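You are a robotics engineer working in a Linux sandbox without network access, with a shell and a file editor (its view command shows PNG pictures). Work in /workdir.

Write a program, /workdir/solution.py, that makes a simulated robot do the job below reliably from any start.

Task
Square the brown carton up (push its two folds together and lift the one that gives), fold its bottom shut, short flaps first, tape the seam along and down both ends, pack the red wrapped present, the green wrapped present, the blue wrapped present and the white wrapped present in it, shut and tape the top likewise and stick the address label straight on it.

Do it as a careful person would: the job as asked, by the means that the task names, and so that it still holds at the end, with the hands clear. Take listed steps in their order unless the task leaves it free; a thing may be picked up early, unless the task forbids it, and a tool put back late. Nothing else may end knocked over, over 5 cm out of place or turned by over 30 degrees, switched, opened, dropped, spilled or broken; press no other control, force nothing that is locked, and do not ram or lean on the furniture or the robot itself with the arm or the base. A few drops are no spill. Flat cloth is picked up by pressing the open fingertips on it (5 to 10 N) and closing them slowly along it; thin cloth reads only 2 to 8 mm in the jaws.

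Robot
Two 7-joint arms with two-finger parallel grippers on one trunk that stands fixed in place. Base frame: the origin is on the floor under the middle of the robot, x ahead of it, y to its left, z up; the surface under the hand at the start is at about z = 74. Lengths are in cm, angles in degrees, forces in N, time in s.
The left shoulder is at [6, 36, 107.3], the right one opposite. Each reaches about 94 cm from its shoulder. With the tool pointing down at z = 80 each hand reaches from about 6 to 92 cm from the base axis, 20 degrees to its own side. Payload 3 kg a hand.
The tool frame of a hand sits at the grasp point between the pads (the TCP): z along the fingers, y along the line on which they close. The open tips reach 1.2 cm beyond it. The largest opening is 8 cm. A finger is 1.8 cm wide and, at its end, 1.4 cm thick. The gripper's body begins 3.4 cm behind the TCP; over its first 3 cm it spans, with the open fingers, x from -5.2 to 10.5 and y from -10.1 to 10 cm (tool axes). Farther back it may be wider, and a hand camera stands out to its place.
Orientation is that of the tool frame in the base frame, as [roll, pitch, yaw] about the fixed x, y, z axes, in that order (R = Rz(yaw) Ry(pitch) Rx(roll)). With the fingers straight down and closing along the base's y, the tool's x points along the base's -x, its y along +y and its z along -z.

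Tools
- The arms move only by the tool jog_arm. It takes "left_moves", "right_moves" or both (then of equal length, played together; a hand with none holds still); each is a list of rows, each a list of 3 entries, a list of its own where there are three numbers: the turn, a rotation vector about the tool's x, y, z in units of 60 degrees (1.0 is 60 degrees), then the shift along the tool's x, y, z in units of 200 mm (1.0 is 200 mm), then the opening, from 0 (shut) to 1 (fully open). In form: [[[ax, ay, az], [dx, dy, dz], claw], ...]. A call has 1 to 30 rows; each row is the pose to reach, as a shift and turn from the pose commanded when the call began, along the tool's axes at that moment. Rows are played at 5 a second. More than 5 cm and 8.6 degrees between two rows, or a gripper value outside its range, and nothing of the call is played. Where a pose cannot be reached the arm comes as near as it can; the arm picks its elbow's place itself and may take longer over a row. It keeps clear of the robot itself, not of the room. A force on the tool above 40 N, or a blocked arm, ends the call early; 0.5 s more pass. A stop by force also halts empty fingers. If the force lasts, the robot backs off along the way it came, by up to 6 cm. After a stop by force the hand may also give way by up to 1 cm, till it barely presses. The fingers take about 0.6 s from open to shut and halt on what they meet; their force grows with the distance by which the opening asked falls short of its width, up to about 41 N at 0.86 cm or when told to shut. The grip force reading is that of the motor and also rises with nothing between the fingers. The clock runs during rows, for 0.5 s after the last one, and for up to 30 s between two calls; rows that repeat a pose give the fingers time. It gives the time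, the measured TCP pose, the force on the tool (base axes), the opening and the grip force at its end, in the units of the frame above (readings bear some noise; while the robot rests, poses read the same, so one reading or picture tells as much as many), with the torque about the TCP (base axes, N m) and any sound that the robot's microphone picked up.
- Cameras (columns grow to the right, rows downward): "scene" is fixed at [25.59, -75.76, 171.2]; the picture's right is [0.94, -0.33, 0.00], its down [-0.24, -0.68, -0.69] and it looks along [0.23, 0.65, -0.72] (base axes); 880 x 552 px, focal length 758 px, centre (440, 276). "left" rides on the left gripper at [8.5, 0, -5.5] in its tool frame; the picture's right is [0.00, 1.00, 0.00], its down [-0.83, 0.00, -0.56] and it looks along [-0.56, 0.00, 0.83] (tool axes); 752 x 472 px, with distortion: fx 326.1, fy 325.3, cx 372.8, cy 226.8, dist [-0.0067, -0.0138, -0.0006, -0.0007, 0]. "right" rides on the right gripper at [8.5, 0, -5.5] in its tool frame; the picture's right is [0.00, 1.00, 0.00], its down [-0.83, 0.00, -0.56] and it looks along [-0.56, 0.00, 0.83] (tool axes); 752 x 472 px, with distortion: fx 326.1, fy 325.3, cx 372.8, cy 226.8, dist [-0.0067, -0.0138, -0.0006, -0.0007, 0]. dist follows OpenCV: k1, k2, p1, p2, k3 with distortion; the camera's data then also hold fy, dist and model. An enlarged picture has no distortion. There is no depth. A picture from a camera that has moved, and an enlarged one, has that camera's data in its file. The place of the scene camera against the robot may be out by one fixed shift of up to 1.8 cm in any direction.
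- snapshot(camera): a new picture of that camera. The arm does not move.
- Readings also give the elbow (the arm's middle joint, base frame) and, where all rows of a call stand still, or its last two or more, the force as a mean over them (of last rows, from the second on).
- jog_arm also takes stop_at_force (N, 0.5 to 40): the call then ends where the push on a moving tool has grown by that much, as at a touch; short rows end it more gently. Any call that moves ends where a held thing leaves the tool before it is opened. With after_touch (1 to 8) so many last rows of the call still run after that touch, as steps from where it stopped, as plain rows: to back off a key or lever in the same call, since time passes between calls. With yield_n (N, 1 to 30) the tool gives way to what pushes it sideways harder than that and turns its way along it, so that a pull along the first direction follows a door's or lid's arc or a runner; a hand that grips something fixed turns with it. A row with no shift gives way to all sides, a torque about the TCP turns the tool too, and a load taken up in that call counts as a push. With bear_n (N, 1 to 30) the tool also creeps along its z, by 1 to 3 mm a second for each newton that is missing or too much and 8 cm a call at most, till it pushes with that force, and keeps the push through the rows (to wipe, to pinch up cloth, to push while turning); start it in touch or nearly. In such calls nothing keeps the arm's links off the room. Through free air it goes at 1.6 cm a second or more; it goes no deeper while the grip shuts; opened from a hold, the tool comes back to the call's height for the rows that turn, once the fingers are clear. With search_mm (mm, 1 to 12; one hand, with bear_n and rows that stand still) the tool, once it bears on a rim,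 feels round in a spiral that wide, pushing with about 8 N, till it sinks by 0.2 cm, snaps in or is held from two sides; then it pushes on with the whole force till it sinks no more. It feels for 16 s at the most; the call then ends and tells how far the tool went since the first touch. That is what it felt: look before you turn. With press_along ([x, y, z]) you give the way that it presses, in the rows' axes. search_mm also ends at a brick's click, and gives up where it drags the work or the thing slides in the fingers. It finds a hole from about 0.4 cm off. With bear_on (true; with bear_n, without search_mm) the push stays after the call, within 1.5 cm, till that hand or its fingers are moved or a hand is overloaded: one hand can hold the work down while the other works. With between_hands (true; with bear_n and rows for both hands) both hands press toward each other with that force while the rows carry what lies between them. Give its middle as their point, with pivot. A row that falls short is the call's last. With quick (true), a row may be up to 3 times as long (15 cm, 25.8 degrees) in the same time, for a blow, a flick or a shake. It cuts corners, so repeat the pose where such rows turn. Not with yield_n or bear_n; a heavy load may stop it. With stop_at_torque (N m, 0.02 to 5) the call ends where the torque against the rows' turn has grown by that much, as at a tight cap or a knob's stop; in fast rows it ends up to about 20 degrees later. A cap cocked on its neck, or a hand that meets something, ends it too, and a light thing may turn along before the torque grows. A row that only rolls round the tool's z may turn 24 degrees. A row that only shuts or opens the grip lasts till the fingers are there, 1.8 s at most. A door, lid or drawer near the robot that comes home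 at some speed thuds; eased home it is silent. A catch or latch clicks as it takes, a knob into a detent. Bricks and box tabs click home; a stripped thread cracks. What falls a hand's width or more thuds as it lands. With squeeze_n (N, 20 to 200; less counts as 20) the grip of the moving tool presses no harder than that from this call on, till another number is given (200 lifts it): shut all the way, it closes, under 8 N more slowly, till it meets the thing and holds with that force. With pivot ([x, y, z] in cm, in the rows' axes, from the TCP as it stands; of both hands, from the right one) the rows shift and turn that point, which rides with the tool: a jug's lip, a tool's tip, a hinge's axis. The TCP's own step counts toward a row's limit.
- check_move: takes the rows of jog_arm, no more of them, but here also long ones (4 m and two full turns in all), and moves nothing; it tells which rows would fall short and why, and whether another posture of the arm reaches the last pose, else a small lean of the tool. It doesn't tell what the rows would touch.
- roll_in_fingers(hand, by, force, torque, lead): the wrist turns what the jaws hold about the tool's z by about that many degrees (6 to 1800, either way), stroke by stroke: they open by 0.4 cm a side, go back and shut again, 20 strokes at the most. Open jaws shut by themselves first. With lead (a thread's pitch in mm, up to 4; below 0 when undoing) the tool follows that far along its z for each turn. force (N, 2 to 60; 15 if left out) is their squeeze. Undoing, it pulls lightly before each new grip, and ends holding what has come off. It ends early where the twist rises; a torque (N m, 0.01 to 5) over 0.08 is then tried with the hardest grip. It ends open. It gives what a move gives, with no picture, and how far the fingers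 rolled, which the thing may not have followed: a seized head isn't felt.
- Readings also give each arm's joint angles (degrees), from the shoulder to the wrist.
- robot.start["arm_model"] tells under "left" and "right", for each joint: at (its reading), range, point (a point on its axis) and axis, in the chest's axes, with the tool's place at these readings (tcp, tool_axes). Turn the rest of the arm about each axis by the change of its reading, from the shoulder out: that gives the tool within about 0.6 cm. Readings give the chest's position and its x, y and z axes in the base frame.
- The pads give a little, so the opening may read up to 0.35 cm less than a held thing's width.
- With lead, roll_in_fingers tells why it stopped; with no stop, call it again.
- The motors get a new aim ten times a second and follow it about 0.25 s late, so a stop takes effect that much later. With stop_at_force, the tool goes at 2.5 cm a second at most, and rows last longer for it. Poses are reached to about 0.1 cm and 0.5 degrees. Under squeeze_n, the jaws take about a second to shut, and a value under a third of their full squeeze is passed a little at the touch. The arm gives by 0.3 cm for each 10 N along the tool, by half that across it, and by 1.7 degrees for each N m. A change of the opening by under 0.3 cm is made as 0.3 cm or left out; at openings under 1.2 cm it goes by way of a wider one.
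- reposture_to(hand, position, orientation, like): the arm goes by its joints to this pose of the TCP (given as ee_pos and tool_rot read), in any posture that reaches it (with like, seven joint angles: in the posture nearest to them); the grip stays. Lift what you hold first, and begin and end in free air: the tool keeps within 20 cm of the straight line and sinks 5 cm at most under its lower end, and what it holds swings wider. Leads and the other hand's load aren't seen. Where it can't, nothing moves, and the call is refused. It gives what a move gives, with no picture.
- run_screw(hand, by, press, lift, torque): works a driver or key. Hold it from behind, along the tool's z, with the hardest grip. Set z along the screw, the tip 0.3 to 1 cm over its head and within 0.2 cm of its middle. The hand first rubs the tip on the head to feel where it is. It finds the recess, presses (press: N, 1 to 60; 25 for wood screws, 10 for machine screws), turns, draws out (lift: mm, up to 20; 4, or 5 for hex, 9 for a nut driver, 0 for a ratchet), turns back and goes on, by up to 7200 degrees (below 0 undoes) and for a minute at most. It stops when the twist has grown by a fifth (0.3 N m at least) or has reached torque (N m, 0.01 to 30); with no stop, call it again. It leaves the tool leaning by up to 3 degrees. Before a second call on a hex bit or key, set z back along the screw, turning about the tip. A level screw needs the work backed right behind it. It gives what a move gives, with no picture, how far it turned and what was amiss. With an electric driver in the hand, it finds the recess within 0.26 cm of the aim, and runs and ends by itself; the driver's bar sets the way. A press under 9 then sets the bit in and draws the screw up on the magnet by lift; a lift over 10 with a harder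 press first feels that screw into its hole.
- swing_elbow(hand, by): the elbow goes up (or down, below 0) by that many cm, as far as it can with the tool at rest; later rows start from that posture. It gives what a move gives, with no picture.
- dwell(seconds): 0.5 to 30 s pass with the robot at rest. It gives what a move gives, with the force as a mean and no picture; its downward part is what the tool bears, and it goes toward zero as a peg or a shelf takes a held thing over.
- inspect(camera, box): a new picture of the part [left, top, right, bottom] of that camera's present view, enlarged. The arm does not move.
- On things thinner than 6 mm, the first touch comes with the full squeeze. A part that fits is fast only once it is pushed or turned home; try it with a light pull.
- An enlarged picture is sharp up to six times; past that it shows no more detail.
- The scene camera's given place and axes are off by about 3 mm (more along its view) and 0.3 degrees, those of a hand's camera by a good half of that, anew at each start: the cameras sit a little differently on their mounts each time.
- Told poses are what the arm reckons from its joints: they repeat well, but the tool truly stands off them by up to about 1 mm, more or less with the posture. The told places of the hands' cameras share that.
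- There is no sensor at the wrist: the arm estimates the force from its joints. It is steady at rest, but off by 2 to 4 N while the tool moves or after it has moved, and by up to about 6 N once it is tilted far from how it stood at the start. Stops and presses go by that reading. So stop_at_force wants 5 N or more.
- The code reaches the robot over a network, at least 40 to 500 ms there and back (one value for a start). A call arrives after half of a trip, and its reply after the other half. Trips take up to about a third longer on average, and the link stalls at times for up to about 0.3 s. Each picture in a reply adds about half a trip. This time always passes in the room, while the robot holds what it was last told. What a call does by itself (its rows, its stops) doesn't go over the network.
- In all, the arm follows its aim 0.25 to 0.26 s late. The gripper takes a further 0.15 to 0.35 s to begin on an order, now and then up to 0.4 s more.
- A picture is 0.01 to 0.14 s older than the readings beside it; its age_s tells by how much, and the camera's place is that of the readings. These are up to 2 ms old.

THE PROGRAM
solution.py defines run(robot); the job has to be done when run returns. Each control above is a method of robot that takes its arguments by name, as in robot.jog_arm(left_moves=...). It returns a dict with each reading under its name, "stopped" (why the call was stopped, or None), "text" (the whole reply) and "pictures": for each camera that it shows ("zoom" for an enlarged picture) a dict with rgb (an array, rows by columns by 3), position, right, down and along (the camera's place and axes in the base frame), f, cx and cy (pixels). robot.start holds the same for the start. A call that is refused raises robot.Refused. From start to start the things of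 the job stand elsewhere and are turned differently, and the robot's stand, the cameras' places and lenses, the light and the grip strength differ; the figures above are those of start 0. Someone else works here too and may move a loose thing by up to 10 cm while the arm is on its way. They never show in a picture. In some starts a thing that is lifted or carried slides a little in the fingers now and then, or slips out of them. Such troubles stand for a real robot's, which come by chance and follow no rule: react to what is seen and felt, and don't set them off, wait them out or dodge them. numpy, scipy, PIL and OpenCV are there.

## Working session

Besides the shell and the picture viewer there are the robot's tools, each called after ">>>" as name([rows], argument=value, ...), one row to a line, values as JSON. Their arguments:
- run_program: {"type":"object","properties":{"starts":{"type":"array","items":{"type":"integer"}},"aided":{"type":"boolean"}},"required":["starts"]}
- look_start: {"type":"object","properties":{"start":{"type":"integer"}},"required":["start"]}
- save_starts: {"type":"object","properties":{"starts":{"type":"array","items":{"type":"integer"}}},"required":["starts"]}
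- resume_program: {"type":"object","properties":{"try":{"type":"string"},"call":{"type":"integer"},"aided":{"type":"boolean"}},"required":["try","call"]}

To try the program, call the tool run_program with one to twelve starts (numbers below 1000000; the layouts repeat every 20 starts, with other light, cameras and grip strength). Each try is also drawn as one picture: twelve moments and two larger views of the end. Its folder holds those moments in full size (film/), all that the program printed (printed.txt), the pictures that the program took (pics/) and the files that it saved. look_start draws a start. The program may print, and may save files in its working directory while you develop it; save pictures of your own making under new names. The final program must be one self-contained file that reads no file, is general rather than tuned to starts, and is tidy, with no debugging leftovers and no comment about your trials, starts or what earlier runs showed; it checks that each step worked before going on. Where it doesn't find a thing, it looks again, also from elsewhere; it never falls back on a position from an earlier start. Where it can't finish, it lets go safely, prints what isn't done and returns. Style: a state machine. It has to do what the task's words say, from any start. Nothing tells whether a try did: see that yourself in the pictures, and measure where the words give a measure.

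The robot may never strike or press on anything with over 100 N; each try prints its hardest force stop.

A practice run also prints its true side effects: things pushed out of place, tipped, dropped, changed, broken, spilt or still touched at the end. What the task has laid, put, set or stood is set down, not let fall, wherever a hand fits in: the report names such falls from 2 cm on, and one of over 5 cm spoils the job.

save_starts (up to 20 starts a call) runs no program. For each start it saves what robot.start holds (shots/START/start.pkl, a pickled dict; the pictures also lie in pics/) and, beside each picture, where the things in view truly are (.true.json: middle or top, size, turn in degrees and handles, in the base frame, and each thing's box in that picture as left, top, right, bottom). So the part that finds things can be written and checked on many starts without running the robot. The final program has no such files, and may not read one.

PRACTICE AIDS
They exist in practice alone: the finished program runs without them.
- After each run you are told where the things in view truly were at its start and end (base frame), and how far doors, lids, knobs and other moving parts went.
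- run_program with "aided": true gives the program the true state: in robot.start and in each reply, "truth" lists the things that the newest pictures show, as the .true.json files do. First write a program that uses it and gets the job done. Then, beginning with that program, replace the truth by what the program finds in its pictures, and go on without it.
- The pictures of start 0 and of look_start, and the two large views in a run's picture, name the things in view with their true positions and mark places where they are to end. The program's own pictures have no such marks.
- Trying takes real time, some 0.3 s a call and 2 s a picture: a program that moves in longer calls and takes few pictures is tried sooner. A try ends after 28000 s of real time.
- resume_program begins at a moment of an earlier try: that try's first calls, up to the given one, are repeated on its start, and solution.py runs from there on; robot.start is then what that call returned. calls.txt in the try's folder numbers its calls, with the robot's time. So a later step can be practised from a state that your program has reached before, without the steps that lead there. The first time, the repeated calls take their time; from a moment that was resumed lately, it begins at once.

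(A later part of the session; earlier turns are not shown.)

```bash
cd /workdir; cat dev/probe.py; cat dev/exp.py; cat solution.py; cat tools/sub.py; grep -n "def tape" -A32 runs/048_start5/main_used.py
```

```text
"""Instrumentation around dev/main.py: log.txt (calls), brief.txt (states, estimates vs truth), look_N.pkl, state_N.pkl."""
import sys, glob, pickle, shutil, time, traceback, os, numpy as np
import main as M
from gap import armgap
from main import *
class S: state=''; n=0; t=0; truth={}; now={}; elbow=0; looks=[]; minm=(99,'')
LOG=open('log.txt','a'); BR=open('brief.txt','a')
def log(*a): print(*a,file=LOG,flush=True)
def brief(*a): print(*a,file=BR,flush=True); log('==',*a)
r1=lambda v,d=1: str(np.round(np.asarray(v,float),d).tolist()).replace(' ','')
ri=lambda v: str(np.round(np.asarray(v,float)).astype(int).tolist()).replace(' ','')
RANGE=np.array([[-164,164],[-99,99],[-164,164],[6,174],[-164,164],[-33,179],[-209,119]])
def key(t): return t['name']+(str(t['size'][0]) if t['name']=='wrapped present' else '')
call0=Arms.call
def call(self,name,**k):
    S.n+=1; f=sys._getframe(1); where=[]
    while f:
        if isinstance(f.f_locals.get('self'),Job) and f.f_code.co_name not in('run','f'): where.append('%s:%d'%(f.f_code.co_name,f.f_lineno))
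        f=f.f_back
    try: r=call0(self,name,**k)
    except Trouble as e: brief(f'#{S.n} REFUSED',where[:2],str(e)[:200]); raise
    S.t=r.get('t',S.t)
    if r.get('truth'): S.now={key(t):t for t in r['truth']}; S.truth.update(S.now)
    if name in('snapshot','inspect'): log(f'#{S.n} {name} {k.get("camera")}',' '.join(where[:2])); return r
    hands=[h for h in HANDS if h+'_moves' in k or k.get('hand')==h]
    extra=[str(r['stopped'])[:130]] if r.get('stopped') else []
    extra+=[k_+':'+str(v)[:120] for k_,v in r.items() if 'out of reach' in k_ or k_=='heard' and v]
    o=[f'#{S.n} t{S.t:.0f}',name[:3] if name!='jog_arm' else '',' '.join(where[:2])]
    for h in hands:
        if S.state=='tape' and h==RIGHT: o.append('roller'+r1(S.job.carton.frame.inv()@self.pose[h]@GUN_GRIP.inv()@GUN_ROLLER-LID*Z,2)+'FK'+ri(self.force[h]@S.job.carton.frame.R)+('B' if 'bear_n' in k else '')+'M'+r1(np.array(r['right_moment'])@S.job.carton.frame.R,2))
        o.append(f'| {h[0]}{r1(self.pose[h].p)} F{ri(self.force[h])} o{self.pose[h].opening} g{r[h+"_grasp_force"]:.0f} q{ri(self.joints[h])}')
        m=np.minimum(self.joints[h]-RANGE[:,0],RANGE[:,1]-self.joints[h])
        if m.min()<S.minm[0]: S.minm=(round(m.min()),f'{h[0]}J{m.argmin()+1}#{S.n}')
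    g=armgap(self.joints[LEFT],self.joints[RIGHT])
    if g[0]<2.5: extra.append('armgap %.1f %s'%g)
    S.elbow=max(S.elbow,r['left_elbow'][1]); log(*o,*extra)
    odd=[e for e in extra if 'as much as was asked' not in e and not set(e[6:].replace(',',' ').split())<={'rip','snap'}]
    big=[h[0]+ri(self.force[h]) for h in HANDS if np.linalg.norm(self.force[h])>19]
    if odd or big: brief(f'#{S.n}',where[:2],*odd,*big)
    return r
Arms.call=call
from gap import gap as handgap
rows0=Arms.rows
def rows(self,paths,step,turn):
    R=rows0(self,paths,step,turn); worst=(3,'')
    for row in R[::2]+R[-1:]:
        p={**self.aim,**row}
        if p[LEFT].gap(p[RIGHT])[0]<32: worst=min(worst,handgap(p[LEFT],p[RIGHT],worst[0]))
    if worst[0]<2.2 and 'fold_short' not in S.state: brief(f'#{S.n+1} gap',*worst)
    return R
Arms.rows=rows
look0=Arms.look
def look(self,hand,hidden=()):
    v=look0(self,hand,hidden); v.n=S.n
    pickle.dump(dict(hand=hand,pose=self.pose,hidden=list(hidden),colour=self.table_colour[hand],truth=S.now,position=v.position),open(f'look_{S.n}.pkl','wb'))
    return v
Arms.look=look
def true_carton(T,like):
    try:
        f=vec(*T['brown carton']['centre']); yaw=T['brown carton']['yaw']; th=T['brown carton left wall']['now']
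        b=vec(*T['brown carton back wall']['centre']); c=(f+b)/2
    except KeyError: return None
    return c,wrap(yaw-like,180)+like,th
def flaps(T,z):
    e='bottom' if z>88 else 'top'
    return ri([T.get(f'brown carton {w} {e} flap',{}).get('now',999) for w in('front','back','left','right')])
fit0=M.fit_carton
def fitc(views,guess):
    a,c,m=fit0(views,guess); c.match=m; S.last=c if not getattr(S,'last',None) or a>S.area else S.last; S.area=max(a,getattr(S,'area',-1e9)); return a,c,m
M.fit_carton=fitc
best0=M.best_carton
def best(views,guesses):
    S.last=None; S.area=-1e9; got=best0(views,guesses); c=S.last; m=c.match; p=c.params(); T=S.truth; tc=true_carton(T,p[2])
    o=[f' #{S.n} carton',r1(p[:3]),'z%.0f'%c.frame.p[2],'sh%.0f'%p[3],'L'+ri(p[4:6]),'S'+ri(p[6:]),'m%.2f'%m]
    if tc: o+=['| err',r1(c.frame.R.T@(c.frame.p-tc[0]-4.7*Z)),'%.1f'%(p[2]-tc[1]),'th%.0f'%tc[2],flaps(T,c.frame.p[2])]
    brief(*o); pickle.dump(dict(looks=[v.n for v in views],guesses=guesses,got=c,truth=dict(T)),open(f'fit_{S.n}.pkl','wb')); return got
M.best_carton=best
def spy(name,truth):
    f0=getattr(M,name)
    def f(*a,**k):
        r=f0(*a,**k)
        try: e=truth(r,*a)
        except Exception as x: e=''
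        if e is not None: brief(f' #{S.n}',name,a[1] if name=='find_present' else '','NONE' if r is None else (r1([*r.p[:2],r.yaw]) if isinstance(r,Pose) else r1(r)),e)
        return r
    setattr(M,name,f)
def off(r,k,turn=0,per=360,d=(0,0,0),quiet=True):
    t=S.truth[k]; c=level(*t['centre'][:2],t['yaw'])@vec(*d)
    if r is None: return 'true'+r1(t['centre'])+str(t['yaw'])+' tilt'+str(t.get('tilt'))
    e=[r.p[0]-c[0],r.p[1]-c[1],wrap(r.yaw-t['yaw']-turn,per)]
    return None if quiet and max(map(abs,e[:2]))<0.5 and abs(e[2])<2.5 else 'err'+r1(e)+' z%.1f'%t['centre'][2]
spy('find_flat_carton',lambda r,*a: off(r,'brown carton',d=(7.5,0,0),quiet=False))
spy('find_lying_carton',lambda r,*a: r1(S.truth['brown carton']['centre'])+str(S.truth['brown carton']['yaw'])+' th%.0f'%S.truth['brown carton left wall']['now'])
spy('find_gun',lambda r,*a: off(r,'red tape gun'))
spy('find_label',lambda r,*a: off(r,'address label',90))
spy('find_label_on_lid',lambda r,*a: off(r,'address label',90,180,quiet=False)+' tilt%d'%S.truth['address label']['tilt'])
spy('find_present',lambda r,v,n,*a: off(r,'wrapped present%.1f'%PRESENTS[n][0],0,90 if n=='green' else 180))
def stowed(job):
    K=job.carton.frame.at_height(TABLE); o=[]
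    for n,s in PRESENTS.items():
        t=S.truth.get('wrapped present%.1f'%s[0])
        if t and f'pack the {n} present' in job.done: o.append(n[0]+r1(K.inv()@vec(*t['centre']))+'t%d'%t['tilt'])
    return ' '.join(o)
STATES='survey slide_carton square stand_up fold_short_flaps fold_long_flaps hold_flaps_shut take_gun tape check_taped turn_over open_long_flaps pack raise_long_flaps take_label stick_label look_again'.split()
SOURCE=None
class Stop(BaseException): pass
def run(robot,stop=None,states=STATES,first=None):
    shutil.copy(M.__file__,'main_used.py'); job=S.job=Job(robot); state='survey'; t0=time.time()
    S.t=robot.start['t']
    if S.t>0.5:
        for f in sorted(glob.glob('/workdir/runs/*/state_*_*.pkl'),key=os.path.getmtime,reverse=True):
            if abs(float(f[:-4].split('_')[-1])-S.t)<1.5 and (not SOURCE or SOURCE in f):
                d=pickle.load(open(f,'rb'))
                if all(d['arms']['pose'][h].gap(job.arms.pose[h])[0]<0.3 for h in HANDS): break
        else: raise SystemExit('no saved state')
        job.__dict__.update(d['job']); job.arms.__dict__.update(d['arms']); S.n=d['n']; S.truth=d['truth']; state=first or d['state']
    def wrap_state(name):
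        f0=getattr(Job,name)
        def f(self):
            pickle.dump(dict(job={k:v for k,v in self.__dict__.items() if k!='arms'},arms={k:v for k,v in self.arms.__dict__.items() if k!='robot'},n=S.n,truth=S.truth,state=name),open('state_%d_%.1f.pkl'%(S.n,S.t),'wb'))
            brief(f'>{name} #{S.n} t{S.t:.0f}',stowed(self) if name in('raise_long_flaps','take_label') else '')
            S.state=name
            if stop and stop(name,self): raise Stop
            try: return f0(self)
            except Trouble as e: brief(f'TROUBLE #{S.n}',name,str(e)[:150]); raise
        f.__name__=name; setattr(Job,name,f)
    for name in states: wrap_state(name)
    try: job.run(getattr(job,state))
    except Stop: pass
    except Exception: brief(traceback.format_exc()[-900:]); raise
    finally: brief(f'END #{S.n} t{S.t:.0f} real{time.time()-t0:.0f} elbow{S.elbow:.0f}/{job.scene.left_end or 0:.0f} margin{S.minm} done{len(job.done)}')
from probe import *
import probe
def see(self):
    arms=self.arms
    arms.call('snapshot',camera='scene'); t=S.now.get('red tape gun'); log(t)
    if t: log('in hand', r1((arms.pose[RIGHT]@GUN_GRIP.inv()).inv()@vec(*t['handles'][0])), r1((arms.pose[RIGHT]@GUN_GRIP.inv()).inv()@vec(*t['centre'])))
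def tape(self):
    arms, frame = self.arms, self.carton.frame
    see(self)
    def gun(x, rise, tilt): return frame @ gun_on_lid(x, rise, tilt) @ GUN_GRIP.jaws(0)
    start = gun(14.5, 8, 0)
    arms.move(right=[Pose([*arms.aim[RIGHT].p[:2], start.p[2]], start.R, 0), start.moved(frame.R @ vec(-4, -14, 0)), start], step=3.5)
    arms.move(right=gun(14, -5, 0), step=2); see(self)
    for x in np.arange(13.2,10.7,-0.3): arms.move(right=gun(x,-5,0),step=0.3)
    see(self)
    arms.move(right=gun(11.6,-0.5,0),step=0.5); see(self)
    raise Stop
Job.tape=tape
import sys; sys.path.insert(0,'/workdir/dev')
import probe, exp
def run(robot):
    probe.run(robot,stop=lambda name,job: name in('look_again','turn_over'))
def sub(f,a,b):
    s=open(f).read(); assert s.count(a)==1,(f,a,s.count(a)); open(f,'w').write(s.replace(a,b))
def between(f,a,b,new):
    s=open(f).read(); i=s.index(a); j=s.index(b,i+1) if b else len(s); open(f,'w').write(s[:i]+new+s[j:])
P={n:__import__('glob').glob('/workdir/src/p%d*.py'%n)[0] for n in range(1,9)}
1243:    def tape(self):
1244-        """Up the far wall, along the seam and down the near wall; tilting the gun back then cuts the tape."""
1245-        arms, frame = self.arms, self.carton.frame
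1246-
1247-        def gun(x, rise, tilt):
1248-            return frame @ gun_on_lid(x, rise, tilt) @ GUN_GRIP.jaws(0)
1249-        arms.sounds.clear()
1250-        start = gun(14.5, 8, 0)
1251-        arms.move(right=[Pose([*arms.aim[RIGHT].p[:2], start.p[2]], start.R, 0),
1252-                         start.moved(frame.R @ vec(-4, -14, 0)), start], step=3.5)
1253-        arms.move(right=gun(14, -5, 0), step=2)
1254-        arms.move(right=gun(11.9, -5, 0), step=0.3)
1255-        corner = [gun(11.3 + 0.65 * cos(angle), 0.75 * sin(angle), 0) for angle in sweep(0, 90, step=15)]
1256-        arms.move(right=[gun(11.9, -0.3, 0), *corner, gun(2, 0.75, 0)], step=0.55)
1257-        expect('rip' in arms.sounds, 'the tape did not take hold')
1258-        arms.move(left=arms.aim[LEFT].up(6), step=1)
1259-        arms.move(left=[frame @ on_long_flaps(90, 7).moved(14 * Y), frame @ hold_beside_tape(10).moved(8 * Y)])
1260-        arms.move(right=[gun(x, 0.75, tilt) for x, tilt in ((-2, 10), (-6, 20), (-9, 30), (-11.4, 40))], step=0.7)
1261-        arms.move(left=frame @ [hold_beside_tape(6), hold_beside_tape(1)])
1262-        arms.move(left=frame @ hold_beside_tape(-0.5), step=0.3)
1263-        corner = [gun(-11.4 - 0.8 * sin(angle), 0.8 * cos(angle), 40 + angle * 12 / 90) for angle in sweep(0, 90, step=15)]
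1264-        arms.move(right=[*corner, gun(-11.9, -1, 52), gun(-11.9, -5, 52)], step=0.5)
1265-        for tilt in range(46, 20, -4):
1266-            arms.move(right=gun(-11.9, -5, tilt), turn=3)
1267-            if 'snap' in arms.sounds:
1268-                break
1269-        arms.move(right=[gun(-15, -5, tilt), gun(-15, 8, tilt)], step=1.5)
1270-        arms.move(right=gun(-12, 8, 30).moved(frame.R @ (-18 * Y)), left=frame @ hold_beside_tape(10), step=2.5)
1271-        return self.check_taped
1272-
1273-    def put_gun_back(self):
1274-        arms, home = self.arms, self.gun_home @ GUN_GRIP.jaws(0)
1275-        arms.move(right=home.at_height(max(arms.aim[RIGHT].p[2], self.clear_height() + 8)), step=3.5)
```

```bash
cd /workdir; cat src/p3_things.py src/p6_scene.py; grep -n "tape" runs/048_start5/log.txt | cut -c1-220 | head -40
```

```text
# ---------------------------------------------------------------- the things: shapes, colours, finding them

PRESENTS = {'red': (7.0, 4.4, 3.4), 'green': (5.0, 5.0, 3.8), 'blue': (6.6, 4.0, 2.8), 'white': (5.6, 4.6, 3.2)}
BOARD = box((-9.5, 9.5), (-8.5, 8.5), (0, 0.8))
LABEL_Z = TABLE + 7.5
LABEL = box((-5.7, 5.7), (-3.8, 3.8), (0,))
FEEDER = box((-3.3, 8.5), (-6, 6), (-7.5, 0))
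LEAFLET_LEAN = 20
GUN_Z = TABLE + 2.9
GUN_HUB = drum(3.6, 0.87, 3.63, (2.45,))
GUN_HANDLE = box((-15.3, -2.4), (-2.87, -0.69), (-1.55, 1.55))
GUN_ROLL = drum(3.6, 0.87, 5.4, (-2.9, 2.6))
GUN_NOSE = box((7.5, 15.4), (-6.4, -1.5), (-2.9, 2.6))
GUN_ROLLER = vec(14.15, -5.15, 0)
FLAT = box((-18.3, 18.3), (-12.5, 12.5), (0.1, 1.0))


def rectangle(x0, x1, y0, y1):
    return box((x0, x1), (y0, y1), (0,))


def shade(view):
    """Log brightness against the table's."""
    table = view.seen & (abs(view.warm) < 0.08) & (view.light > np.percentile(view.light, 25))
    return view.light - np.median(view.light[table if table.sum() > 500 else view.seen])


def cardboard(view):
    return ramp(view.warm, 0.5, 0.2)


def red_plastic(view):
    return ramp(-view.green, 0.2, 0.2)


def off_table(view):
    return np.maximum(ramp(abs(view.warm), 0.15, 0.06), ramp(-shade(view), 1.2, 0.2))


def wrapping(view, name):
    """Evidence for a present's paper; its ribbon counts as background."""
    if name == 'red':
        mask = (view.green < -0.2) & (view.warm > 0.6)
    elif name == 'green':
        mask = view.green - 0.35 * np.maximum(view.warm, 0) > 0.3
    elif name == 'blue':
        mask = (view.warm < -0.45) & (shade(view) > -1.3 + 0.8 * (view.warm + 0.6)) & (view.green < 0.5)
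    else:
        mask = (view.warm > 0.1) & (view.warm < 0.6) & (abs(view.green) < 0.15) & (shade(view) > -1.1)
    return 2 * cv2.GaussianBlur(np.float32(mask), (0, 0), 1) - 1


def without(plan, solids):
    """The plan view with these solids' footprints counted as background."""
    plan = plan.copy()
    for solid in solids:
        corners = (solid[:, 1::-1] - (MAP_Y[0], MAP_X[0])) * MAP_RES
        cv2.fillConvexPoly(plan, cv2.convexHull(np.int32(corners)), -1)
    return plan


def find_table(views):
    """x of the table's near edge and y of its right and left ends."""
    plan = cv2.blur(plan_view(views, off_table, TABLE), (9, 3))
    step = np.roll(plan, 2, 0) - np.roll(plan, -2, 0)
    edge = MAP_X[np.argmax(step[:, abs(MAP_Y) < 45].mean(1) * (MAP_X < 55))]
    band = plan[(MAP_X > edge + 3) & (MAP_X < edge + 35)].mean(0)
    ends = MAP_Y[band < -0.6]
    return edge, ends.min(), ends.max()


def find_leaflet(views, edge):
    """Frame at the middle of the leaflet's foot, x away from the robot."""
    plan = plan_view(views, lambda view: off_table(view) * (view.warm < 0.55) * (shade(view) > -1.2), TABLE)
    plan[(MAP_X < edge + 22) | (MAP_X > edge + 65)] = 0
    pattern = [(-1, rectangle(-3, 3, -25, 25)), (1, rectangle(0, 4, -21, 21))]
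    place, score = spot(plan, pattern, range(-40, 41, 2))
    return level(*place) if score > 0.35 else None


def follow_flat_carton(views, flat):
    place, match = fit(views, cardboard, lambda p: [level(*p) @ FLAT], (*flat.p[:2], flat.yaw), (3, 3, 8))
    return level(*place) if match > 0.6 else None


def find_flat_carton(views):
    """Frame at the flat carton's middle, x from the fold beside the short panel to the other fold."""
    pattern = [(-1, rectangle(-21, 21, -15, 15)), (1, FLAT)]
    place, score = spot(plan_view(views, cardboard, TABLE + 1), pattern, range(0, 180, 5))
    flat = follow_flat_carton(views, level(*place))
    if score < 0.6 or flat is None:
        return None

    def slots(frame):
        points = frame @ box(np.arange(-4.2, -2.7, 0.1), np.r_[-11:-6:0.5, 6:11:0.5], (1.2,))
        depths = [np.ptp(sample(view.light, view.project(points)).reshape(15, -1), axis=0) for view in views]
        return np.median(depths, axis=1).sum()
    return max((flat, flat @ level(0, 0, 180, 0)), key=slots)


def gun_solids(frame):
    return [frame @ part for part in (GUN_HANDLE, GUN_ROLL, GUN_NOSE)]


def find_gun(views):
    """Frame of the tape gun on the table, x from its handle to its roller."""
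    pattern = [(-0.5, drum(3.6, 0.87, 5.4, (0,))), (1, GUN_HUB), (1, GUN_HANDLE)]
    place, score = spot(plan_view(views, red_plastic, GUN_Z + 2), pattern, range(0, 360, 6))
    place, match = fit(views, red_plastic, lambda p: [level(*p, GUN_Z) @ part for part in (GUN_HUB, GUN_HANDLE)],
                       place, (1, 1, 4))
    return level(*place, GUN_Z) if score > 0.4 and match > 0.6 else None


def find_label(views):
    """Frame of the label on its feeder, x from its free end into the feeder."""
    plan = plan_view(views, lambda view: ramp(shade(view), -1.0, 0.3), LABEL_Z)
    place, score = spot(plan, [(-1, FEEDER), (1, LABEL)], range(0, 360, 6))
    stuck = rectangle(-2, 5.7, -3.8, 3.8)

    def paper(view):
        inside = view.cover([level(*place, LABEL_Z) @ stuck]) & view.seen
        return ramp(view.light, np.percentile(view.light[inside], 70) - 0.6, 0.3) if inside.any() else 0 * view.light
    place, match = fit(views, paper, lambda p: [level(*p, LABEL_Z) @ stuck], place, (0.5, 0.5, 4), rough=False)
    return level(*place, LABEL_Z) if score > 0.55 and match > 0.4 else None


def find_label_on_lid(view, guess):
    """Frame of the label where it lies flat on the carton."""
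    place, match = fit([view], lambda view: -cardboard(view), lambda p: [level(*p, guess.p[2]) @ LABEL],
                       (*guess.p[:2], guess.yaw), (0.7, 0.7, 5), rough=False)
    return level(*place, guess.p[2]) if match > 0.5 else None


def find_board(views, taken):
    plan = without(plan_view(views, lambda view: ramp(abs(view.warm), 0.15, 0.06), TABLE + 0.8), taken)
    place, score = spot(plan, [(-1, rectangle(-11.5, 11.5, -10.5, 10.5)), (1, BOARD)], range(0, 180, 4))
    return level(*place) if score > 0.6 else None


def present_solid(size):
    return box((-size[0] / 2, size[0] / 2), (-size[1] / 2, size[1] / 2), (0, size[2]))


def ribbon_contrast(view, paper, top, size):
    """How well a ribbon cross lies on the paper in the frame of a present's top face, 1 at best."""
    contrast = 0
    for length, turn in ((size[0], np.eye(3)), (size[1], rot(Z, 90))):
        along = np.linspace(0.8, length / 2 - 0.3, 12)
        for sign, across in ((-1, (-0.2, 0, 0.2)), (1, (-0.9, -0.7, -0.5, 0.5, 0.7, 0.9))):
            points = top @ (box(np.r_[-along, along], across, (0,)) @ turn.T)
            contrast += sign * sample(paper, view.project(points)).mean() / 4
    return contrast


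def find_present(view, name, board, taken):
    """Frame under the present's middle, x along its length."""
    size, paper = PRESENTS[name], np.where(view.seen, wrapping(view, name), np.float32(-1))
    body = present_solid(size)
    pattern = [(1, body), (-1.5, body * (1, 0.05, 1)), (-1.5, body * (0.05, 1, 1))]
    ends = box((0.25 - size[0] / 2, size[0] / 2 - 0.25), (-1.6, -1.3, -1, 1, 1.3, 1.6), (size[2],))
    for foot in (TABLE + BOARD[-1, 2], TABLE):
        def contrast(p):
            return ribbon_contrast(view, paper, level(*p, foot + size[2]), size)
        plan = without(plan_view([view], lambda _: paper, foot + size[2]), taken)
        for _ in range(3):
            place, _ = spot(plan, pattern, range(0, 180, 10))
            nearby = place + box(np.arange(-0.9, 1, 0.3), np.arange(-0.9, 1, 0.3), (-12, 0, 12))
            place, match = climb(contrast, max(nearby, key=contrast), (0.2, 0.2, 4))
            on_board = (abs(board.inv() @ vec(*place[:2], TABLE)) < BOARD[-1])[:2].all()
            if match > 0.45 and on_board == (foot > TABLE):
                frames = [level(place[0], place[1], place[2] + turn, foot) for turn in (0, 90)]
                return max(frames, key=lambda frame: sample(paper, view.project(frame @ ends)).mean())
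            plan = without(plan, [level(*place) @ body])
    return None


def hand_solids(opening):
    """Convex pieces of a gripper in its tool frame: fingers, body, box, camera, wrist."""
    half = opening / 2
    finger = np.vstack([box((-0.9, 0.9), (half, half + 1.4), (1.2,)), box((-1, 1), (half, half + 2.9), (-3.4,))])
    camera = np.array([(x, y, z) for x, z in ((7.5, -6.1), (9.3, -4.9), (10.9, -6.9), (9, -9)) for y in (-1.6, 1.6)])
    return [finger, finger * (1, -1, 1), box((-1.9, 1.9), (-10.1, 10.1), (-10.5, -3.4)),
            box((-5.4, -1.9), (-3, 3), (-8.3, -4.3)), camera, drum(0, 0, 4.4, (-29.5, -11))]


def hand_at(pose):
    return pose @ hand_solids(pose.opening or 0)


# ---------------------------------------------------------------- room to work in

SHOULDER = {LEFT: vec(6, 36, 107.3), RIGHT: vec(6, -36, 107.3)}
EASY_REACH = (36, 73)
WALL = box((0, 120), (0, 50), (0, 100))
LEAFLET = box((0, 15), (-21, 21), (0, 28.2))


def cloud(solids):
    """Points about 1.5 cm apart on the lines between each solid's corners, as far as they are low enough to hit."""
    points = []
    for solid in solids:
        first, second = np.triu_indices(len(solid))
        shares = np.linspace(0, 1, 7)[:, None, None]
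        points.append((solid[first] * shares + solid[second] * (1 - shares)).reshape(-1, 3))
    points = np.concatenate(points)
    rim = np.concatenate(solids)
    points = np.vstack([rim, points[np.unique(np.floor(points / 2.5), axis=0, return_index=True)[1]]])
    return points[points[:, 2] < TABLE + 30]


class Scene:
    """Where the things around the carton are."""

    def __init__(self):
        self.edge = self.right_end = self.left_end = None
        self.leaflet = self.gun = self.label = self.feeder = self.board = None
        self.presents = {}

    def small_things(self):
        things = [(self.feeder, FEEDER), (self.label, LABEL), (self.board, BOARD)]
        things += [(self.gun, part) for part in (GUN_HANDLE, GUN_ROLL, GUN_NOSE)]
        things += [(frame, present_solid(PRESENTS[name])) for name, frame in self.presents.items()]
        return [(frame, solid) for frame, solid in things if frame is not None]

    def obstacles(self):
        things = self.small_things() + [(level(0, self.left_end, 0), WALL)]
        if self.leaflet:
            things.append((self.leaflet @ Pose([0, 0, 0], rot(Y, LEAFLET_LEAN)), LEAFLET))
        return things

    def clearances(self, points):
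        """Distance of the points from each obstacle, below 0 inside it."""
        distances = []
        for frame, solid in self.obstacles():
            local = frame.inv() @ points
            beyond = np.maximum(solid.min(0) - local, local - solid.max(0))
            if solid is GUN_ROLL:
                beyond = np.c_[np.hypot(*(local - solid.mean(0))[:, :2].T) - 5.4, beyond[:, 2]]
            distances.append((np.linalg.norm(np.maximum(beyond, 0), axis=1) + np.minimum(beyond.max(1), 0)).min())
        return np.array(distances)

    def crowding(self, points):
        return np.sum(np.maximum(2.5 - self.clearances(points), 0) ** 2)

    def best_place(self, poses, solids, yaws, wish):
        """(x, y, yaw) of a level frame in which these (hand, pose) pairs and solids have room and easy reach."""
        points = cloud(solids + [solid for _, pose in poses for solid in hand_at(pose)])
        wrists = np.array([pose @ (-21 * Z) for _, pose in poses])
        shoulders = np.array([SHOULDER[hand] for hand, _ in poses])

        def comfort(p):
            frame = level(*p, 0)
            reach = np.linalg.norm(frame @ wrists - shoulders, axis=1)
            excess = vec((EASY_REACH[0] - reach.min()) / 4, (reach.max() - EASY_REACH[1]) / 3,
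                         self.edge + 15 - p[0], yaws[0] - p[2], p[2] - yaws[1])
            detour = np.sum(((p - wish) / (30, 30, 60)) ** 2)
            return -self.crowding(frame @ points) - np.sum(np.maximum(excess, 0) ** 2) - detour
        starts = box(self.edge + np.arange(15, 30, 4), wish[1] + np.arange(-12, 13, 4), np.linspace(*yaws, 4))
        tries = [climb(comfort, start, (2, 2, 4), 3) for start in sorted(starts, key=comfort)[-3:]]
        return max(tries, key=lambda result: result[1])[0]

    def place_for_squaring(self, flat):
        table = level(0, 0, 0)
        poses = [(hand, table @ beside_fold(sign, 1)) for hand, sign in SIGN.items()]
        poses.append((LEFT, level(-1, -5, 90, TABLE + 14) @ at_lying_flap(12, 0)))
        return level(*self.best_place(poses, [table @ FLAT], (-95, -72), vec(*flat.p[:2], -85)))

    def way_to_slide(self, flat, goal):
        """Frames of the flat carton on a way that bends round what it would meet."""
        outline = cloud([FLAT])

        def way(bend):
            return [flat.toward(goal, share).moved(vec(*bend, 0) * sin(180 * share))
                    for share in np.linspace(0, 1, 13)[1:]]
        bend, _ = climb(lambda b: -sum(self.crowding(frame @ outline) for frame in way(b)) - b @ b / 4,
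                        (0, 0), (2, 2), 2)
        return way(bend)

    def place_for_taping(self, z, wish):
        """For the bottom, with the carton on its flaps, there must also be room to turn it over."""
        frame = level(0, 0, 0, z)
        guns = frame @ [gun_on_lid(*at) for at in ((14, -5, 0), (14, 4, 0), (-12, -5, 52), (-15, -5, 30))]
        poses = [(RIGHT, gun @ GUN_GRIP) for gun in guns]
        solids = [solid for gun in guns for solid in gun_solids(gun)] + [drum(0, 0, 14, (TABLE, TABLE + 8))]
        if z == ON_FLAPS:
            poses += [(hand, squeeze_wall(sign, height, turn, 1.5)) for hand, sign in SIGN.items()
                      for height, turn in ((FLIP_GRIP_Z, 0), (FLIP_END_Z, 180))]
            solids.append(box((-11, 11), (-15.5, 15.5), (TABLE + 6, TABLE + 10)))
        return level(*self.best_place(poses, solids, (0, 21 if z == ON_FLAPS else 40), vec(*wish[:2], 15)), z)
113:== >tape #90 t190 
114:#91 t196  tape:1251 | r[71.3,-5.2,119.1] F[0,0,0] o2.21 q[0,41,13,68,78,100,72]
115:#92 t198  tape:1253 | r[70.8,-5.4,106.1] F[-1,0,0] o2.21 q[1,48,10,73,77,99,59]
116:#93 t200  tape:1254 | r[69.1,-6.1,106.2] F[5,4,-2] o2.21 q[0,44,10,79,77,99,55] heard:rip
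118:#94 t204  tape:1256 | r[68.0,-6.5,112.2] F[6,3,5] o2.21 q[-1,37,11,82,78,100,58] heard:rip, rip
119:#95 t208  tape:1256 | r[59.8,-9.8,112.7] F[2,1,18] o2.66 q[-4,22,10,104,77,102,52] heard:rip armgap 2.0 j7-body
120:== #95 ['tape:1256'] armgap 2.0 j7-body
122:#96 t210  tape:1258 | l[49.4,-14.0,98.9] F[-1,1,-1] o4.82 q[-70,-50,107,100,40,61,50] armgap 1.3 j7-body
123:== #96 ['tape:1258'] armgap 1.3 j7-body r[2,1,19]
125:#97 t214  tape:1259 | l[54.8,1.2,103.3] F[-1,0,0] o4.82 q[-81,-9,114,125,40,36,-63] heard:rip
126:#98 t219  tape:1260 | r[46.8,-15.2,112.3] F[0,1,11] o2.21 q[-8,2,8,131,74,106,25] heard:rip, rip, rip, rip
127:#99 t223  tape:1260 | r[35.3,-19.8,109.6] F[1,1,5] o2.18 q[-12,-13,3,152,66,110,-4] heard:rip, rip
128:#100 t225  tape:1261 | l[57.8,-6.2,94.3] F[-1,0,0] o4.82 q[-98,-32,132,111,63,38,-73]
129:#101 t226  tape:1262 | l[57.9,-6.2,93.3] F[0,1,11] o4.84 q[-98,-33,133,111,64,37,-74]
130:#102 t232  tape:1264 | r[31.6,-21.3,101.3] F[-5,0,-1] o2.21 q[-12,-5,1,157,60,105,-27] heard:rip, rip
131:#103 t233  tape:1266 | r[33.0,-20.7,102.6] F[-5,-1,0] o2.21 q[-11,-5,2,155,62,105,-19]
132:#104 t234  tape:1266 | r[34.1,-20.3,103.4] F[-5,-1,-1] o2.21 q[-11,-5,2,154,63,106,-13] heard:snap
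133:#105 t237  tape:1269 | r[31.3,-21.5,116.4] F[-1,1,0] o2.21 q[-13,-28,-2,155,66,118,5]
134:#106 t239  tape:1270 | l[57.8,-6.3,103.3] F[-1,1,-1] o4.82 q[-91,-25,123,110,50,44,-63] | r[44.3,-35.7,118.2] F[0,2,0] o2.21 q[-17,1,-10,122,57,130,14]
135:== >check_taped #106 t239 
136:#107 t243  put_gun_back:1275 check_taped:1282 | r[56.4,-45.5,118.2] F[1,0,-3] o2.21 q[-9,-9,-2,112,0,77,-24]
137:#108 t246  put_gun_back:1276 check_taped:1282 | r[56.5,-45.6,80.0] F[2,-1,-3] o2.21 q[-9,24,-2,134,2,23,-25]
138:#109 t249  put_gun_back:1277 check_taped:1282 | r[56.5,-45.6,76.9] F[1,0,-2] o2.21 q[-10,28,-1,133,2,18,-26] stopped in row 9 (right hand): the force on the tool changed by as much as was asked; the commanded pose no
139:#110 t250  put_gun_back:1278 check_taped:1282 | r[56.4,-45.5,76.9] F[1,0,0] o5.99 q[-9,28,-2,133,2,19,-25]
```

```bash
cd /workdir; cat src/p2_vision.py; cat runs/052_start3/log.txt | cut -c1-200 | head -40
```

```text
# ---------------------------------------------------------------- pictures

MAP_RES = 3
MAP_X, MAP_Y = np.arange(10, 115, 1 / MAP_RES), np.arange(-85, 75, 1 / MAP_RES)


def ramp(value, zero, width):
    return np.clip((value - zero) / width, -1, 1)


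class View:
    """An undistorted picture as log-colour features; `warm` and `green` are 0 on the table."""

    def __init__(self, picture, blockers=()):
        self.position = np.array(picture['position'], float)
        self.axes = np.array([picture[k] for k in ('right', 'down', 'along')], float)
        self.focal = vec(picture['f'], picture.get('fy', picture['f']))
        self.centre = vec(picture['cx'], picture['cy'])
        matrix = np.vstack([np.c_[np.diag(self.focal), self.centre], Z])
        dist = np.array(picture.get('dist', np.zeros(5)), float)
        rgb = cv2.undistort(np.asarray(picture['rgb'], np.float32) + 6, matrix, dist)
        self.shape = rgb.shape[:2]
        self.seen = cv2.erode((rgb.min(-1) > 5.9).astype(np.uint8), np.ones((5, 5))) > 0
        self.hide(blockers)
        r, g, b = np.log(np.maximum(cv2.GaussianBlur(rgb, (0, 0), 0.8), 6)).transpose(2, 0, 1)
        self.warm, self.green, self.light = r - b, g - (r + b) / 2, (r + g + b) / 3

    def hide(self, solids, margin=0.25):
        self.seen &= ~self.cover([solid + margin * np.sign(solid - solid.mean(0)) for solid in solids])

    def table_colour(self):
        """The table is the coolest large area in front of the robot."""
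        region = self.seen & self.cover([box((40, 70), (-50, 40), (TABLE,))])
        region &= abs(self.warm - np.percentile(self.warm[region], 20)) < 0.1
        return np.median(self.warm[region]), np.median(self.green[region])

    def balance(self, table_colour):
        self.warm -= table_colour[0]
        self.green -= table_colour[1]

    def project(self, points):
        local = (np.asarray(points, float) - self.position) @ self.axes.T
        return local[..., :2] / np.maximum(local[..., 2:], 1.0) * self.focal + self.centre

    def cover(self, solids, shrink=1):
        """Mask of the pixels that these convex solids fill."""
        mask = np.zeros((self.shape[0] // shrink, self.shape[1] // shrink), np.uint8)
        for solid in solids:
            if ((solid - self.position) @ self.axes[2]).max() > 1:
                corners = np.clip((self.project(solid) + 0.5) / shrink - 0.5, -3000, 3000)
                cv2.fillConvexPoly(mask, cv2.convexHull(np.int32(corners * 8)), 1, shift=3)
        return mask > 0

    def pixels_per_cm(self, point):
        return self.focal[0] / np.linalg.norm(point - self.position)

    def outline(self, solids):
        """Samples of the silhouette: two vertex numbers, the share between them, the outward normal."""
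        samples, first = [], 0
        for solid in solids:
            uv = self.project(solid)
            hull = cv2.convexHull(np.float32(uv), returnPoints=False).ravel()
            for a, b in zip(hull, np.roll(hull, -1)):
                length = np.linalg.norm(uv[b] - uv[a])
                if 2 < length < 3000:
                    normal = (uv[b] - uv[a])[::-1] * (1, -1) / length
                    count = int(length // 5) + 1
                    samples += [(first + a, first + b, (k + 0.5) / count, *normal) for k in range(count)]
            first += len(solid)
        samples = np.array(samples).reshape(-1, 5)
        uv, normals = self.outline_pixels(samples, solids), samples[:, 3:]
        free = np.float32(self.seen & ~self.cover(solids))
        keep = (sample(free, uv + 2.5 * normals) > 0.9) & (sample(np.float32(self.seen), uv - 2.5 * normals) > 0.9)
        return samples[keep]

    def outline_pixels(self, samples, solids):
        uv = self.project(np.concatenate(solids))
        a, b, share = samples[:, 0].astype(int), samples[:, 1].astype(int), samples[:, 2:3]
        return uv[a] * (1 - share) + uv[b] * share


def sample(image, uv):
    if not len(uv):
        return np.zeros(uv.shape[:-1])
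    grid = np.float32(uv).reshape(len(uv), -1, 2)
    return cv2.remap(np.float32(image), grid, None, cv2.INTER_LINEAR).reshape(uv.shape[:-1])


def plan_view(views, evidence, z):
    """The views' mean evidence on the level plane at height z, 0 where none sees it."""
    grid = np.stack(np.meshgrid(MAP_X, MAP_Y, [z], indexing='ij'), -1)[:, :, 0]
    total, weight = 0, 0
    for view in views:
        uv = view.project(grid)
        total = total + sample(evidence(view) * view.seen, uv)
        weight = weight + sample(view.seen, uv)
    return np.float32(total / np.maximum(weight, 1))


def spot(plan, patches, yaws):
    """Best (x, y, yaw) and score for a pattern of (weight, polygon) patches on a plan view."""
    reach = int(MAP_RES * max(np.hypot(*polygon[:, :2].T).max() for _, polygon in patches)) + 1
    padded = cv2.copyMakeBorder(plan, reach, reach, reach, reach, cv2.BORDER_CONSTANT, value=0)
    best = (None, -np.inf)
    for yaw in yaws:
        pattern = np.zeros((2 * reach + 1,) * 2, np.float32)
        for weight, polygon in patches:
            corners = (polygon @ rot(Z, yaw).T)[:, 1::-1] * MAP_RES + reach
            cv2.fillConvexPoly(pattern, cv2.convexHull(np.int32(corners * 8)), weight, shift=3)
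        _, score, _, (j, i) = cv2.minMaxLoc(cv2.matchTemplate(padded, pattern / abs(pattern).sum(), cv2.TM_CCORR))
        if score > best[1]:
            best = (vec(MAP_X[i], MAP_Y[j], yaw), score)
    return best


def fit(views, evidence, model, start, spread, rough=True):
    """Fit model(params) -> convex solids to the evidence (+1 on the thing, -1 beside it).

    Returns the parameters and the share of the silhouette that lies on an edge of the evidence.
    """
    start, spread = np.array(start, float), np.array(spread, float)
    maps = [np.float32(evidence(view) * view.seen) for view in views]
    params, free = start.copy(), np.flatnonzero(spread)
    if rough:
        small = [cv2.resize(m, (m.shape[1] // 2, m.shape[0] // 2), interpolation=cv2.INTER_AREA) for m in maps]

        def overlap(p):
            solids = model(p)
            area = sum(m[view.cover(solids, 2)].sum() for view, m in zip(views, small))
            return area - 5 * np.sum(((p - start)[free] / spread[free]) ** 2)
        params, _ = climb(overlap, start, spread)
    for reach in (8, 6, 4, 4):
        solids = model(params)
        nudged = [model(params + 0.01 * np.diag(spread)[i]) for i in free]
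        slopes, offsets, total = [], [], 0
        for view, image in zip(views, maps):
            samples = view.outline(solids)
            uv, normals = view.outline_pixels(samples, solids), samples[:, 3:]
            offset, found = edge_offsets(image, uv, normals, reach)
            moves = [((view.outline_pixels(samples, other) - uv) * normals).sum(1) / 0.01 for other in nudged]
            slopes.append(np.transpose(moves)[found])
            offsets.append(offset[found])
            total += len(samples)
        slopes, offsets = np.concatenate(slopes), np.concatenate(offsets)
        step, pull = np.zeros(len(free)), (start - params)[free] / spread[free]
        for width in (reach, reach / 2, reach / 3):
            weights = 0.1 / (1 + ((offsets - slopes @ step) / width) ** 2) ** 2
            step = np.linalg.solve(slopes.T * weights @ slopes + np.eye(len(free)), slopes.T * weights @ offsets + pull)
        params[free] += step * spread[free]
    return params, np.sum(abs(offsets - slopes @ step) < 3.5) / max(total, 20)


def edge_offsets(image, uv, normals, reach):
    """How far along each normal the evidence drops, and whether it does so within reach."""
    along = np.arange(-reach - 3, reach + 3.1, 0.5)
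    profile = sample(image, uv[:, None] + along[:, None] * normals[:, None])
    sums = np.cumsum(np.c_[np.zeros(len(uv)), profile], 1)
    middles = np.arange(6, len(along) - 6)
    drop = (sums[:, middles] - sums[:, middles - 6] - sums[:, middles + 7] + sums[:, middles + 1]) / 6
    best = np.argmax(drop - 0.02 * abs(along[middles]), 1)
    near = np.clip(drop - 0.7 * drop[np.arange(len(uv)), best][:, None], 0, None)
    near *= abs(middles - middles[best][:, None]) <= 3
    return near @ along[middles] / np.maximum(near.sum(1), 1e-6), drop.max(1, initial=0) > 0.9
== >take_gun #78 t162 
#79 t167  take_gun:1240 | r[64.7,-33.2,93.0] F[0,0,-2] o7.96 g0 q[14,17,-11,118,5,45,5]
#80 snapshot right take_gun:1241
#81 t169  take_gun:1248 | r[65.7,-33.4,82.0] F[1,0,-1] o5.98 g0 q[13,29,-9,129,8,4,4]
#82 t171  take_gun:1249 | r[65.8,-33.3,77.4] F[0,2,-1] o5.98 g0 q[11,36,-6,126,8,0,4]
#83 t172  take_gun:1250 | r[65.8,-33.4,77.0] F[0,1,1] o5.98 g0 q[10,37,-6,126,8,-1,4]
#84 t173  take_gun:1251 | r[65.7,-33.4,77.0] F[1,1,0] o2.2 g23 q[11,37,-6,126,8,-1,4]
#85 t177  take_gun:1253 | r[65.7,-33.4,115.3] F[1,-2,-5] o2.2 g23 q[19,-4,-16,116,-5,49,12]
== >tape #85 t177 
#86 snapshot scene see:5 tape:9
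{'name': 'red tape gun', 'centre': [69.8, -32.1, 115.2], 'size': [30.7, 12.5, 5.8], 'yaw': -6.0, 'tilt': 0, 'foot_top_z': [112.2, 118.2], 'handles': [[60.3, -32.9, 115.3]]}
in hand [-9.3,-1.8,-0.0] [0.0,-0.1,-0.0]
#87 t183  tape:12 roller[14.62,0.07,8.0]FK[1,0,-4]M[0.1,0.21,0.08] | r[77.9,0.8,118.0] F[1,0,-4] o2.2 g23 q[21,40,-9,63,80,75,81]
#88 t185  tape:13 roller[13.98,0.0,-4.95]FK[0,0,-5]M[0.04,0.22,-0.03] | r[77.4,0.8,105.0] F[0,0,-5] o2.2 g23 q[21,44,-8,72,84,72,68]
#89 snapshot scene see:5 tape:13
{'name': 'red tape gun', 'centre': [79.1, 1.0, 101.1], 'size': [30.7, 12.5, 5.8], 'yaw': -96.0, 'tilt': 90, 'foot_top_z': [85.7, 116.5], 'handles': [[77.4, 1.0, 110.5]]}
in hand [-9.4,-1.8,-0.2] [-0.0,-0.1,-0.2]
#90 t187  tape:14 roller[13.19,-0.05,-4.9]FK[2,0,-6]M[0.34,0.1,0.21] | r[76.6,0.8,105.0] F[2,0,-6] o2.2 g23 q[22,43,-8,74,84,71,68]
#91 t188  tape:14 roller[12.92,-0.06,-4.99]FK[1,-1,-6]M[0.24,0.11,0.13] | r[76.4,0.8,105.0] F[1,-1,-6] o2.2 g24 q[22,42,-8,75,84,71,67]
#92 t188  tape:14 roller[12.82,-0.09,-5.01]FK[3,-1,-6]M[0.29,-0.16,0.15] | r[76.1,0.8,105.0] F[3,-1,-6] o2.2 g23 q[22,42,-8,76,84,71,66]
#93 t189  tape:14 roller[12.74,-0.11,-4.93]FK[5,-1,-5]M[0.23,-0.37,0.12] | r[75.8,0.7,105.1] F[5,0,-5] o2.2 g23 q[22,41,-8,78,84,70,65]
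#94 t190  tape:14 roller[12.58,-0.13,-4.97]FK[6,0,-4]M[0.23,-0.5,0.11] | r[75.6,0.7,105.0] F[6,0,-4] o2.2 g23 q[22,40,-8,79,84,70,65] heard:rip
#95 t191  tape:14 roller[12.37,-0.15,-5.0]FK[6,1,-5]M[0.28,-0.63,0.12] | r[75.4,0.7,105.0] F[6,1,-5] o2.23 g24 q[22,40,-8,80,84,70,64]
#96 t192  tape:14 roller[12.04,-0.11,-5.01]FK[5,0,-5]M[0.16,-0.63,-0.01] | r[75.0,0.7,105.0] F[5,0,-5] o2.27 g23 q[22,39,-8,80,84,70,64]
#97 t193  tape:14 roller[11.69,-0.09,-4.96]FK[5,0,-5]M[0.31,-0.72,-0.01] | r[74.7,0.7,105.1] F[5,0,-5] o2.3 g23 q[22,38,-8,82,84,69,64]
#98 t194  tape:14 roller[11.42,-0.13,-5.03]FK[6,-1,-5]M[0.4,-0.7,0.03] | r[74.4,0.7,105.0] F[6,-1,-5] o2.34 g23 q[22,38,-8,82,85,69,63]
#99 snapshot scene see:5 tape:15
{'name': 'red tape gun', 'centre': [76.5, 0.8, 101.2], 'size': [30.7, 12.5, 5.8], 'yaw': -7.0, 'tilt': 89, 'foot_top_z': [85.3, 117.2], 'handles': [[73.8, 0.9, 110.4]]}
in hand [-9.3,-2.2,-0.2] [-0.0,0.2,-0.1]
#100 t196  tape:16 roller[11.73,-0.04,-0.48]FK[3,1,-5]M[0.02,-0.11,-0.07] | r[75.0,0.8,109.5] F[2,1,-5] o2.3 g23 q[22,36,-8,79,82,71,69]
#101 snapshot scene see:5 tape:16
{'name': 'red tape gun', 'centre': [77.0, 0.9, 105.6], 'size': [30.7, 12.5, 5.8], 'yaw': -12.0, 'tilt': 89, 'foot_top_z': [89.9, 121.4], 'handles': [[74.7, 1.0, 114.8]]}
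in hand [-9.2,-2.0,-0.2] [0.0,0.2,-0.1]
== END #101 t196 real106 elbow29/59 margin(32, 'rJ6#82') done2
```

```bash
cd /workdir; for r in 049 050 051; do echo $r; grep -h "tape:" runs/${r}_start3/log.txt | cut -c1-230 | head -14; done; grep -h "tape:" runs/048_start17/log.txt runs/048_start3/log.txt | cut -c1-150
```

```text
049
#85 t183  tape:1262 roller[14.64,-0.09,7.97]FK[2,0,-6][] | r[78.0,0.7,119.0] F[2,0,-6] o2.2 q[14,40,0,68,94,77,71]
#86 t185  tape:1264 roller[13.98,-0.03,-4.91]FK[1,1,-3][] | r[77.4,0.8,106.1] F[1,1,-3] o2.2 q[14,47,0,73,97,78,59]
#87 t186  tape:1265 roller[13.05,-0.02,-4.96]FK[4,0,-6][] | r[76.3,0.8,106.1] F[4,0,-6] o2.2 q[14,45,0,77,97,78,57]
#88 t188  tape:1266 roller[12.69,-0.04,-5.05]FK[5,0,-7]B[] | r[75.7,0.7,106.1] F[5,0,-7] o2.23 q[14,43,0,79,98,78,56]
#89 t190  tape:1267 roller[12.65,-0.04,-5.05]FK[5,0,-7][] | r[75.7,0.7,106.1] F[5,0,-7] o2.23 q[14,43,0,79,98,78,56]
#90 t192  tape:1268 roller[11.75,0.04,-0.27]FK[1,1,-4]B[] | r[75.1,0.8,110.8] F[1,1,-4] o2.23 q[14,39,1,81,97,78,60]
#91 t194  tape:1269 roller[11.52,-0.02,0.91]FK[1,-1,-5][] | r[74.9,0.7,112.0] F[1,-1,-5] o2.2 q[14,38,1,81,96,78,61]
#92 t198  tape:1270 roller[5.39,0.2,-0.65]FK[5,1,3]B[] | r[68.0,0.6,110.5] F[5,1,3] o2.99 q[13,26,3,100,100,76,50]
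050
#85 t178 dwe tape:5
#86 snapshot right tape:6
#87 snapshot scene tape:7
#88 t180  tape:8 | l[53.9,0.8,102.9] F[0,2,0] o4.82 q[12,6,27,122,-18,42,50]
#89 t184  tape:9 | l[65.8,-10.5,111.3] F[-1,2,2] o7.85 q[-14,52,53,96,108,72,24]
#90 snapshot left tape:10
051
#82 t173  tape:1251 | r[40.8,-41.2,119.1] F[0,-7,-5] o2.18 q[-27,1,-9,121,50,136,41]
#83 t176  tape:1251 | r[69.0,-5.6,119.0] F[-1,-7,-3] o2.18 q[0,36,11,76,79,100,69]
#84 t178  tape:1253 | r[68.6,-5.7,106.0] F[-1,-5,-3] o2.18 q[0,43,10,80,76,98,57]
#85 t180  tape:1254 | r[66.8,-6.5,106.1] F[4,-3,-4] o2.18 q[0,39,10,87,76,98,53]
#86 t184  tape:1256 | r[65.6,-7.0,111.9] F[2,-5,2] o2.18 q[-2,33,11,90,78,99,57]
#87 t188  tape:1256 | r[57.4,-10.3,111.9] F[-1,-5,4] o2.18 q[-5,19,10,110,77,102,51]
#85 t183  tape:1251 | r[78.0,0.7,119.0] F[2,0,-6] o2.2 q[14,40,0,68,94,77,71]
#86 t185  tape:1253 | r[77.4,0.7,106.1] F[1,1,-3] o2.2 q[14,47,0,73,97,79,59]
#87 t187  tape:1254 | r[75.5,0.7,106.1] F[6,0,-6] o2.23 q[14,43,0,80,98,78,55]
#88 t191  tape:1256 | r[74.2,0.8,111.8] F[1,2,-6] o2.2 q[14,36,1,83,96,77,60]
#89 t195  tape:1256 | r[65.4,0.6,111.8] F[2,1,-7] o2.2 q[16,22,1,105,100,77,52] armgap 2.3 j7-body
== #89 ['tape:1256'] armgap 2.3 j7-body
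```

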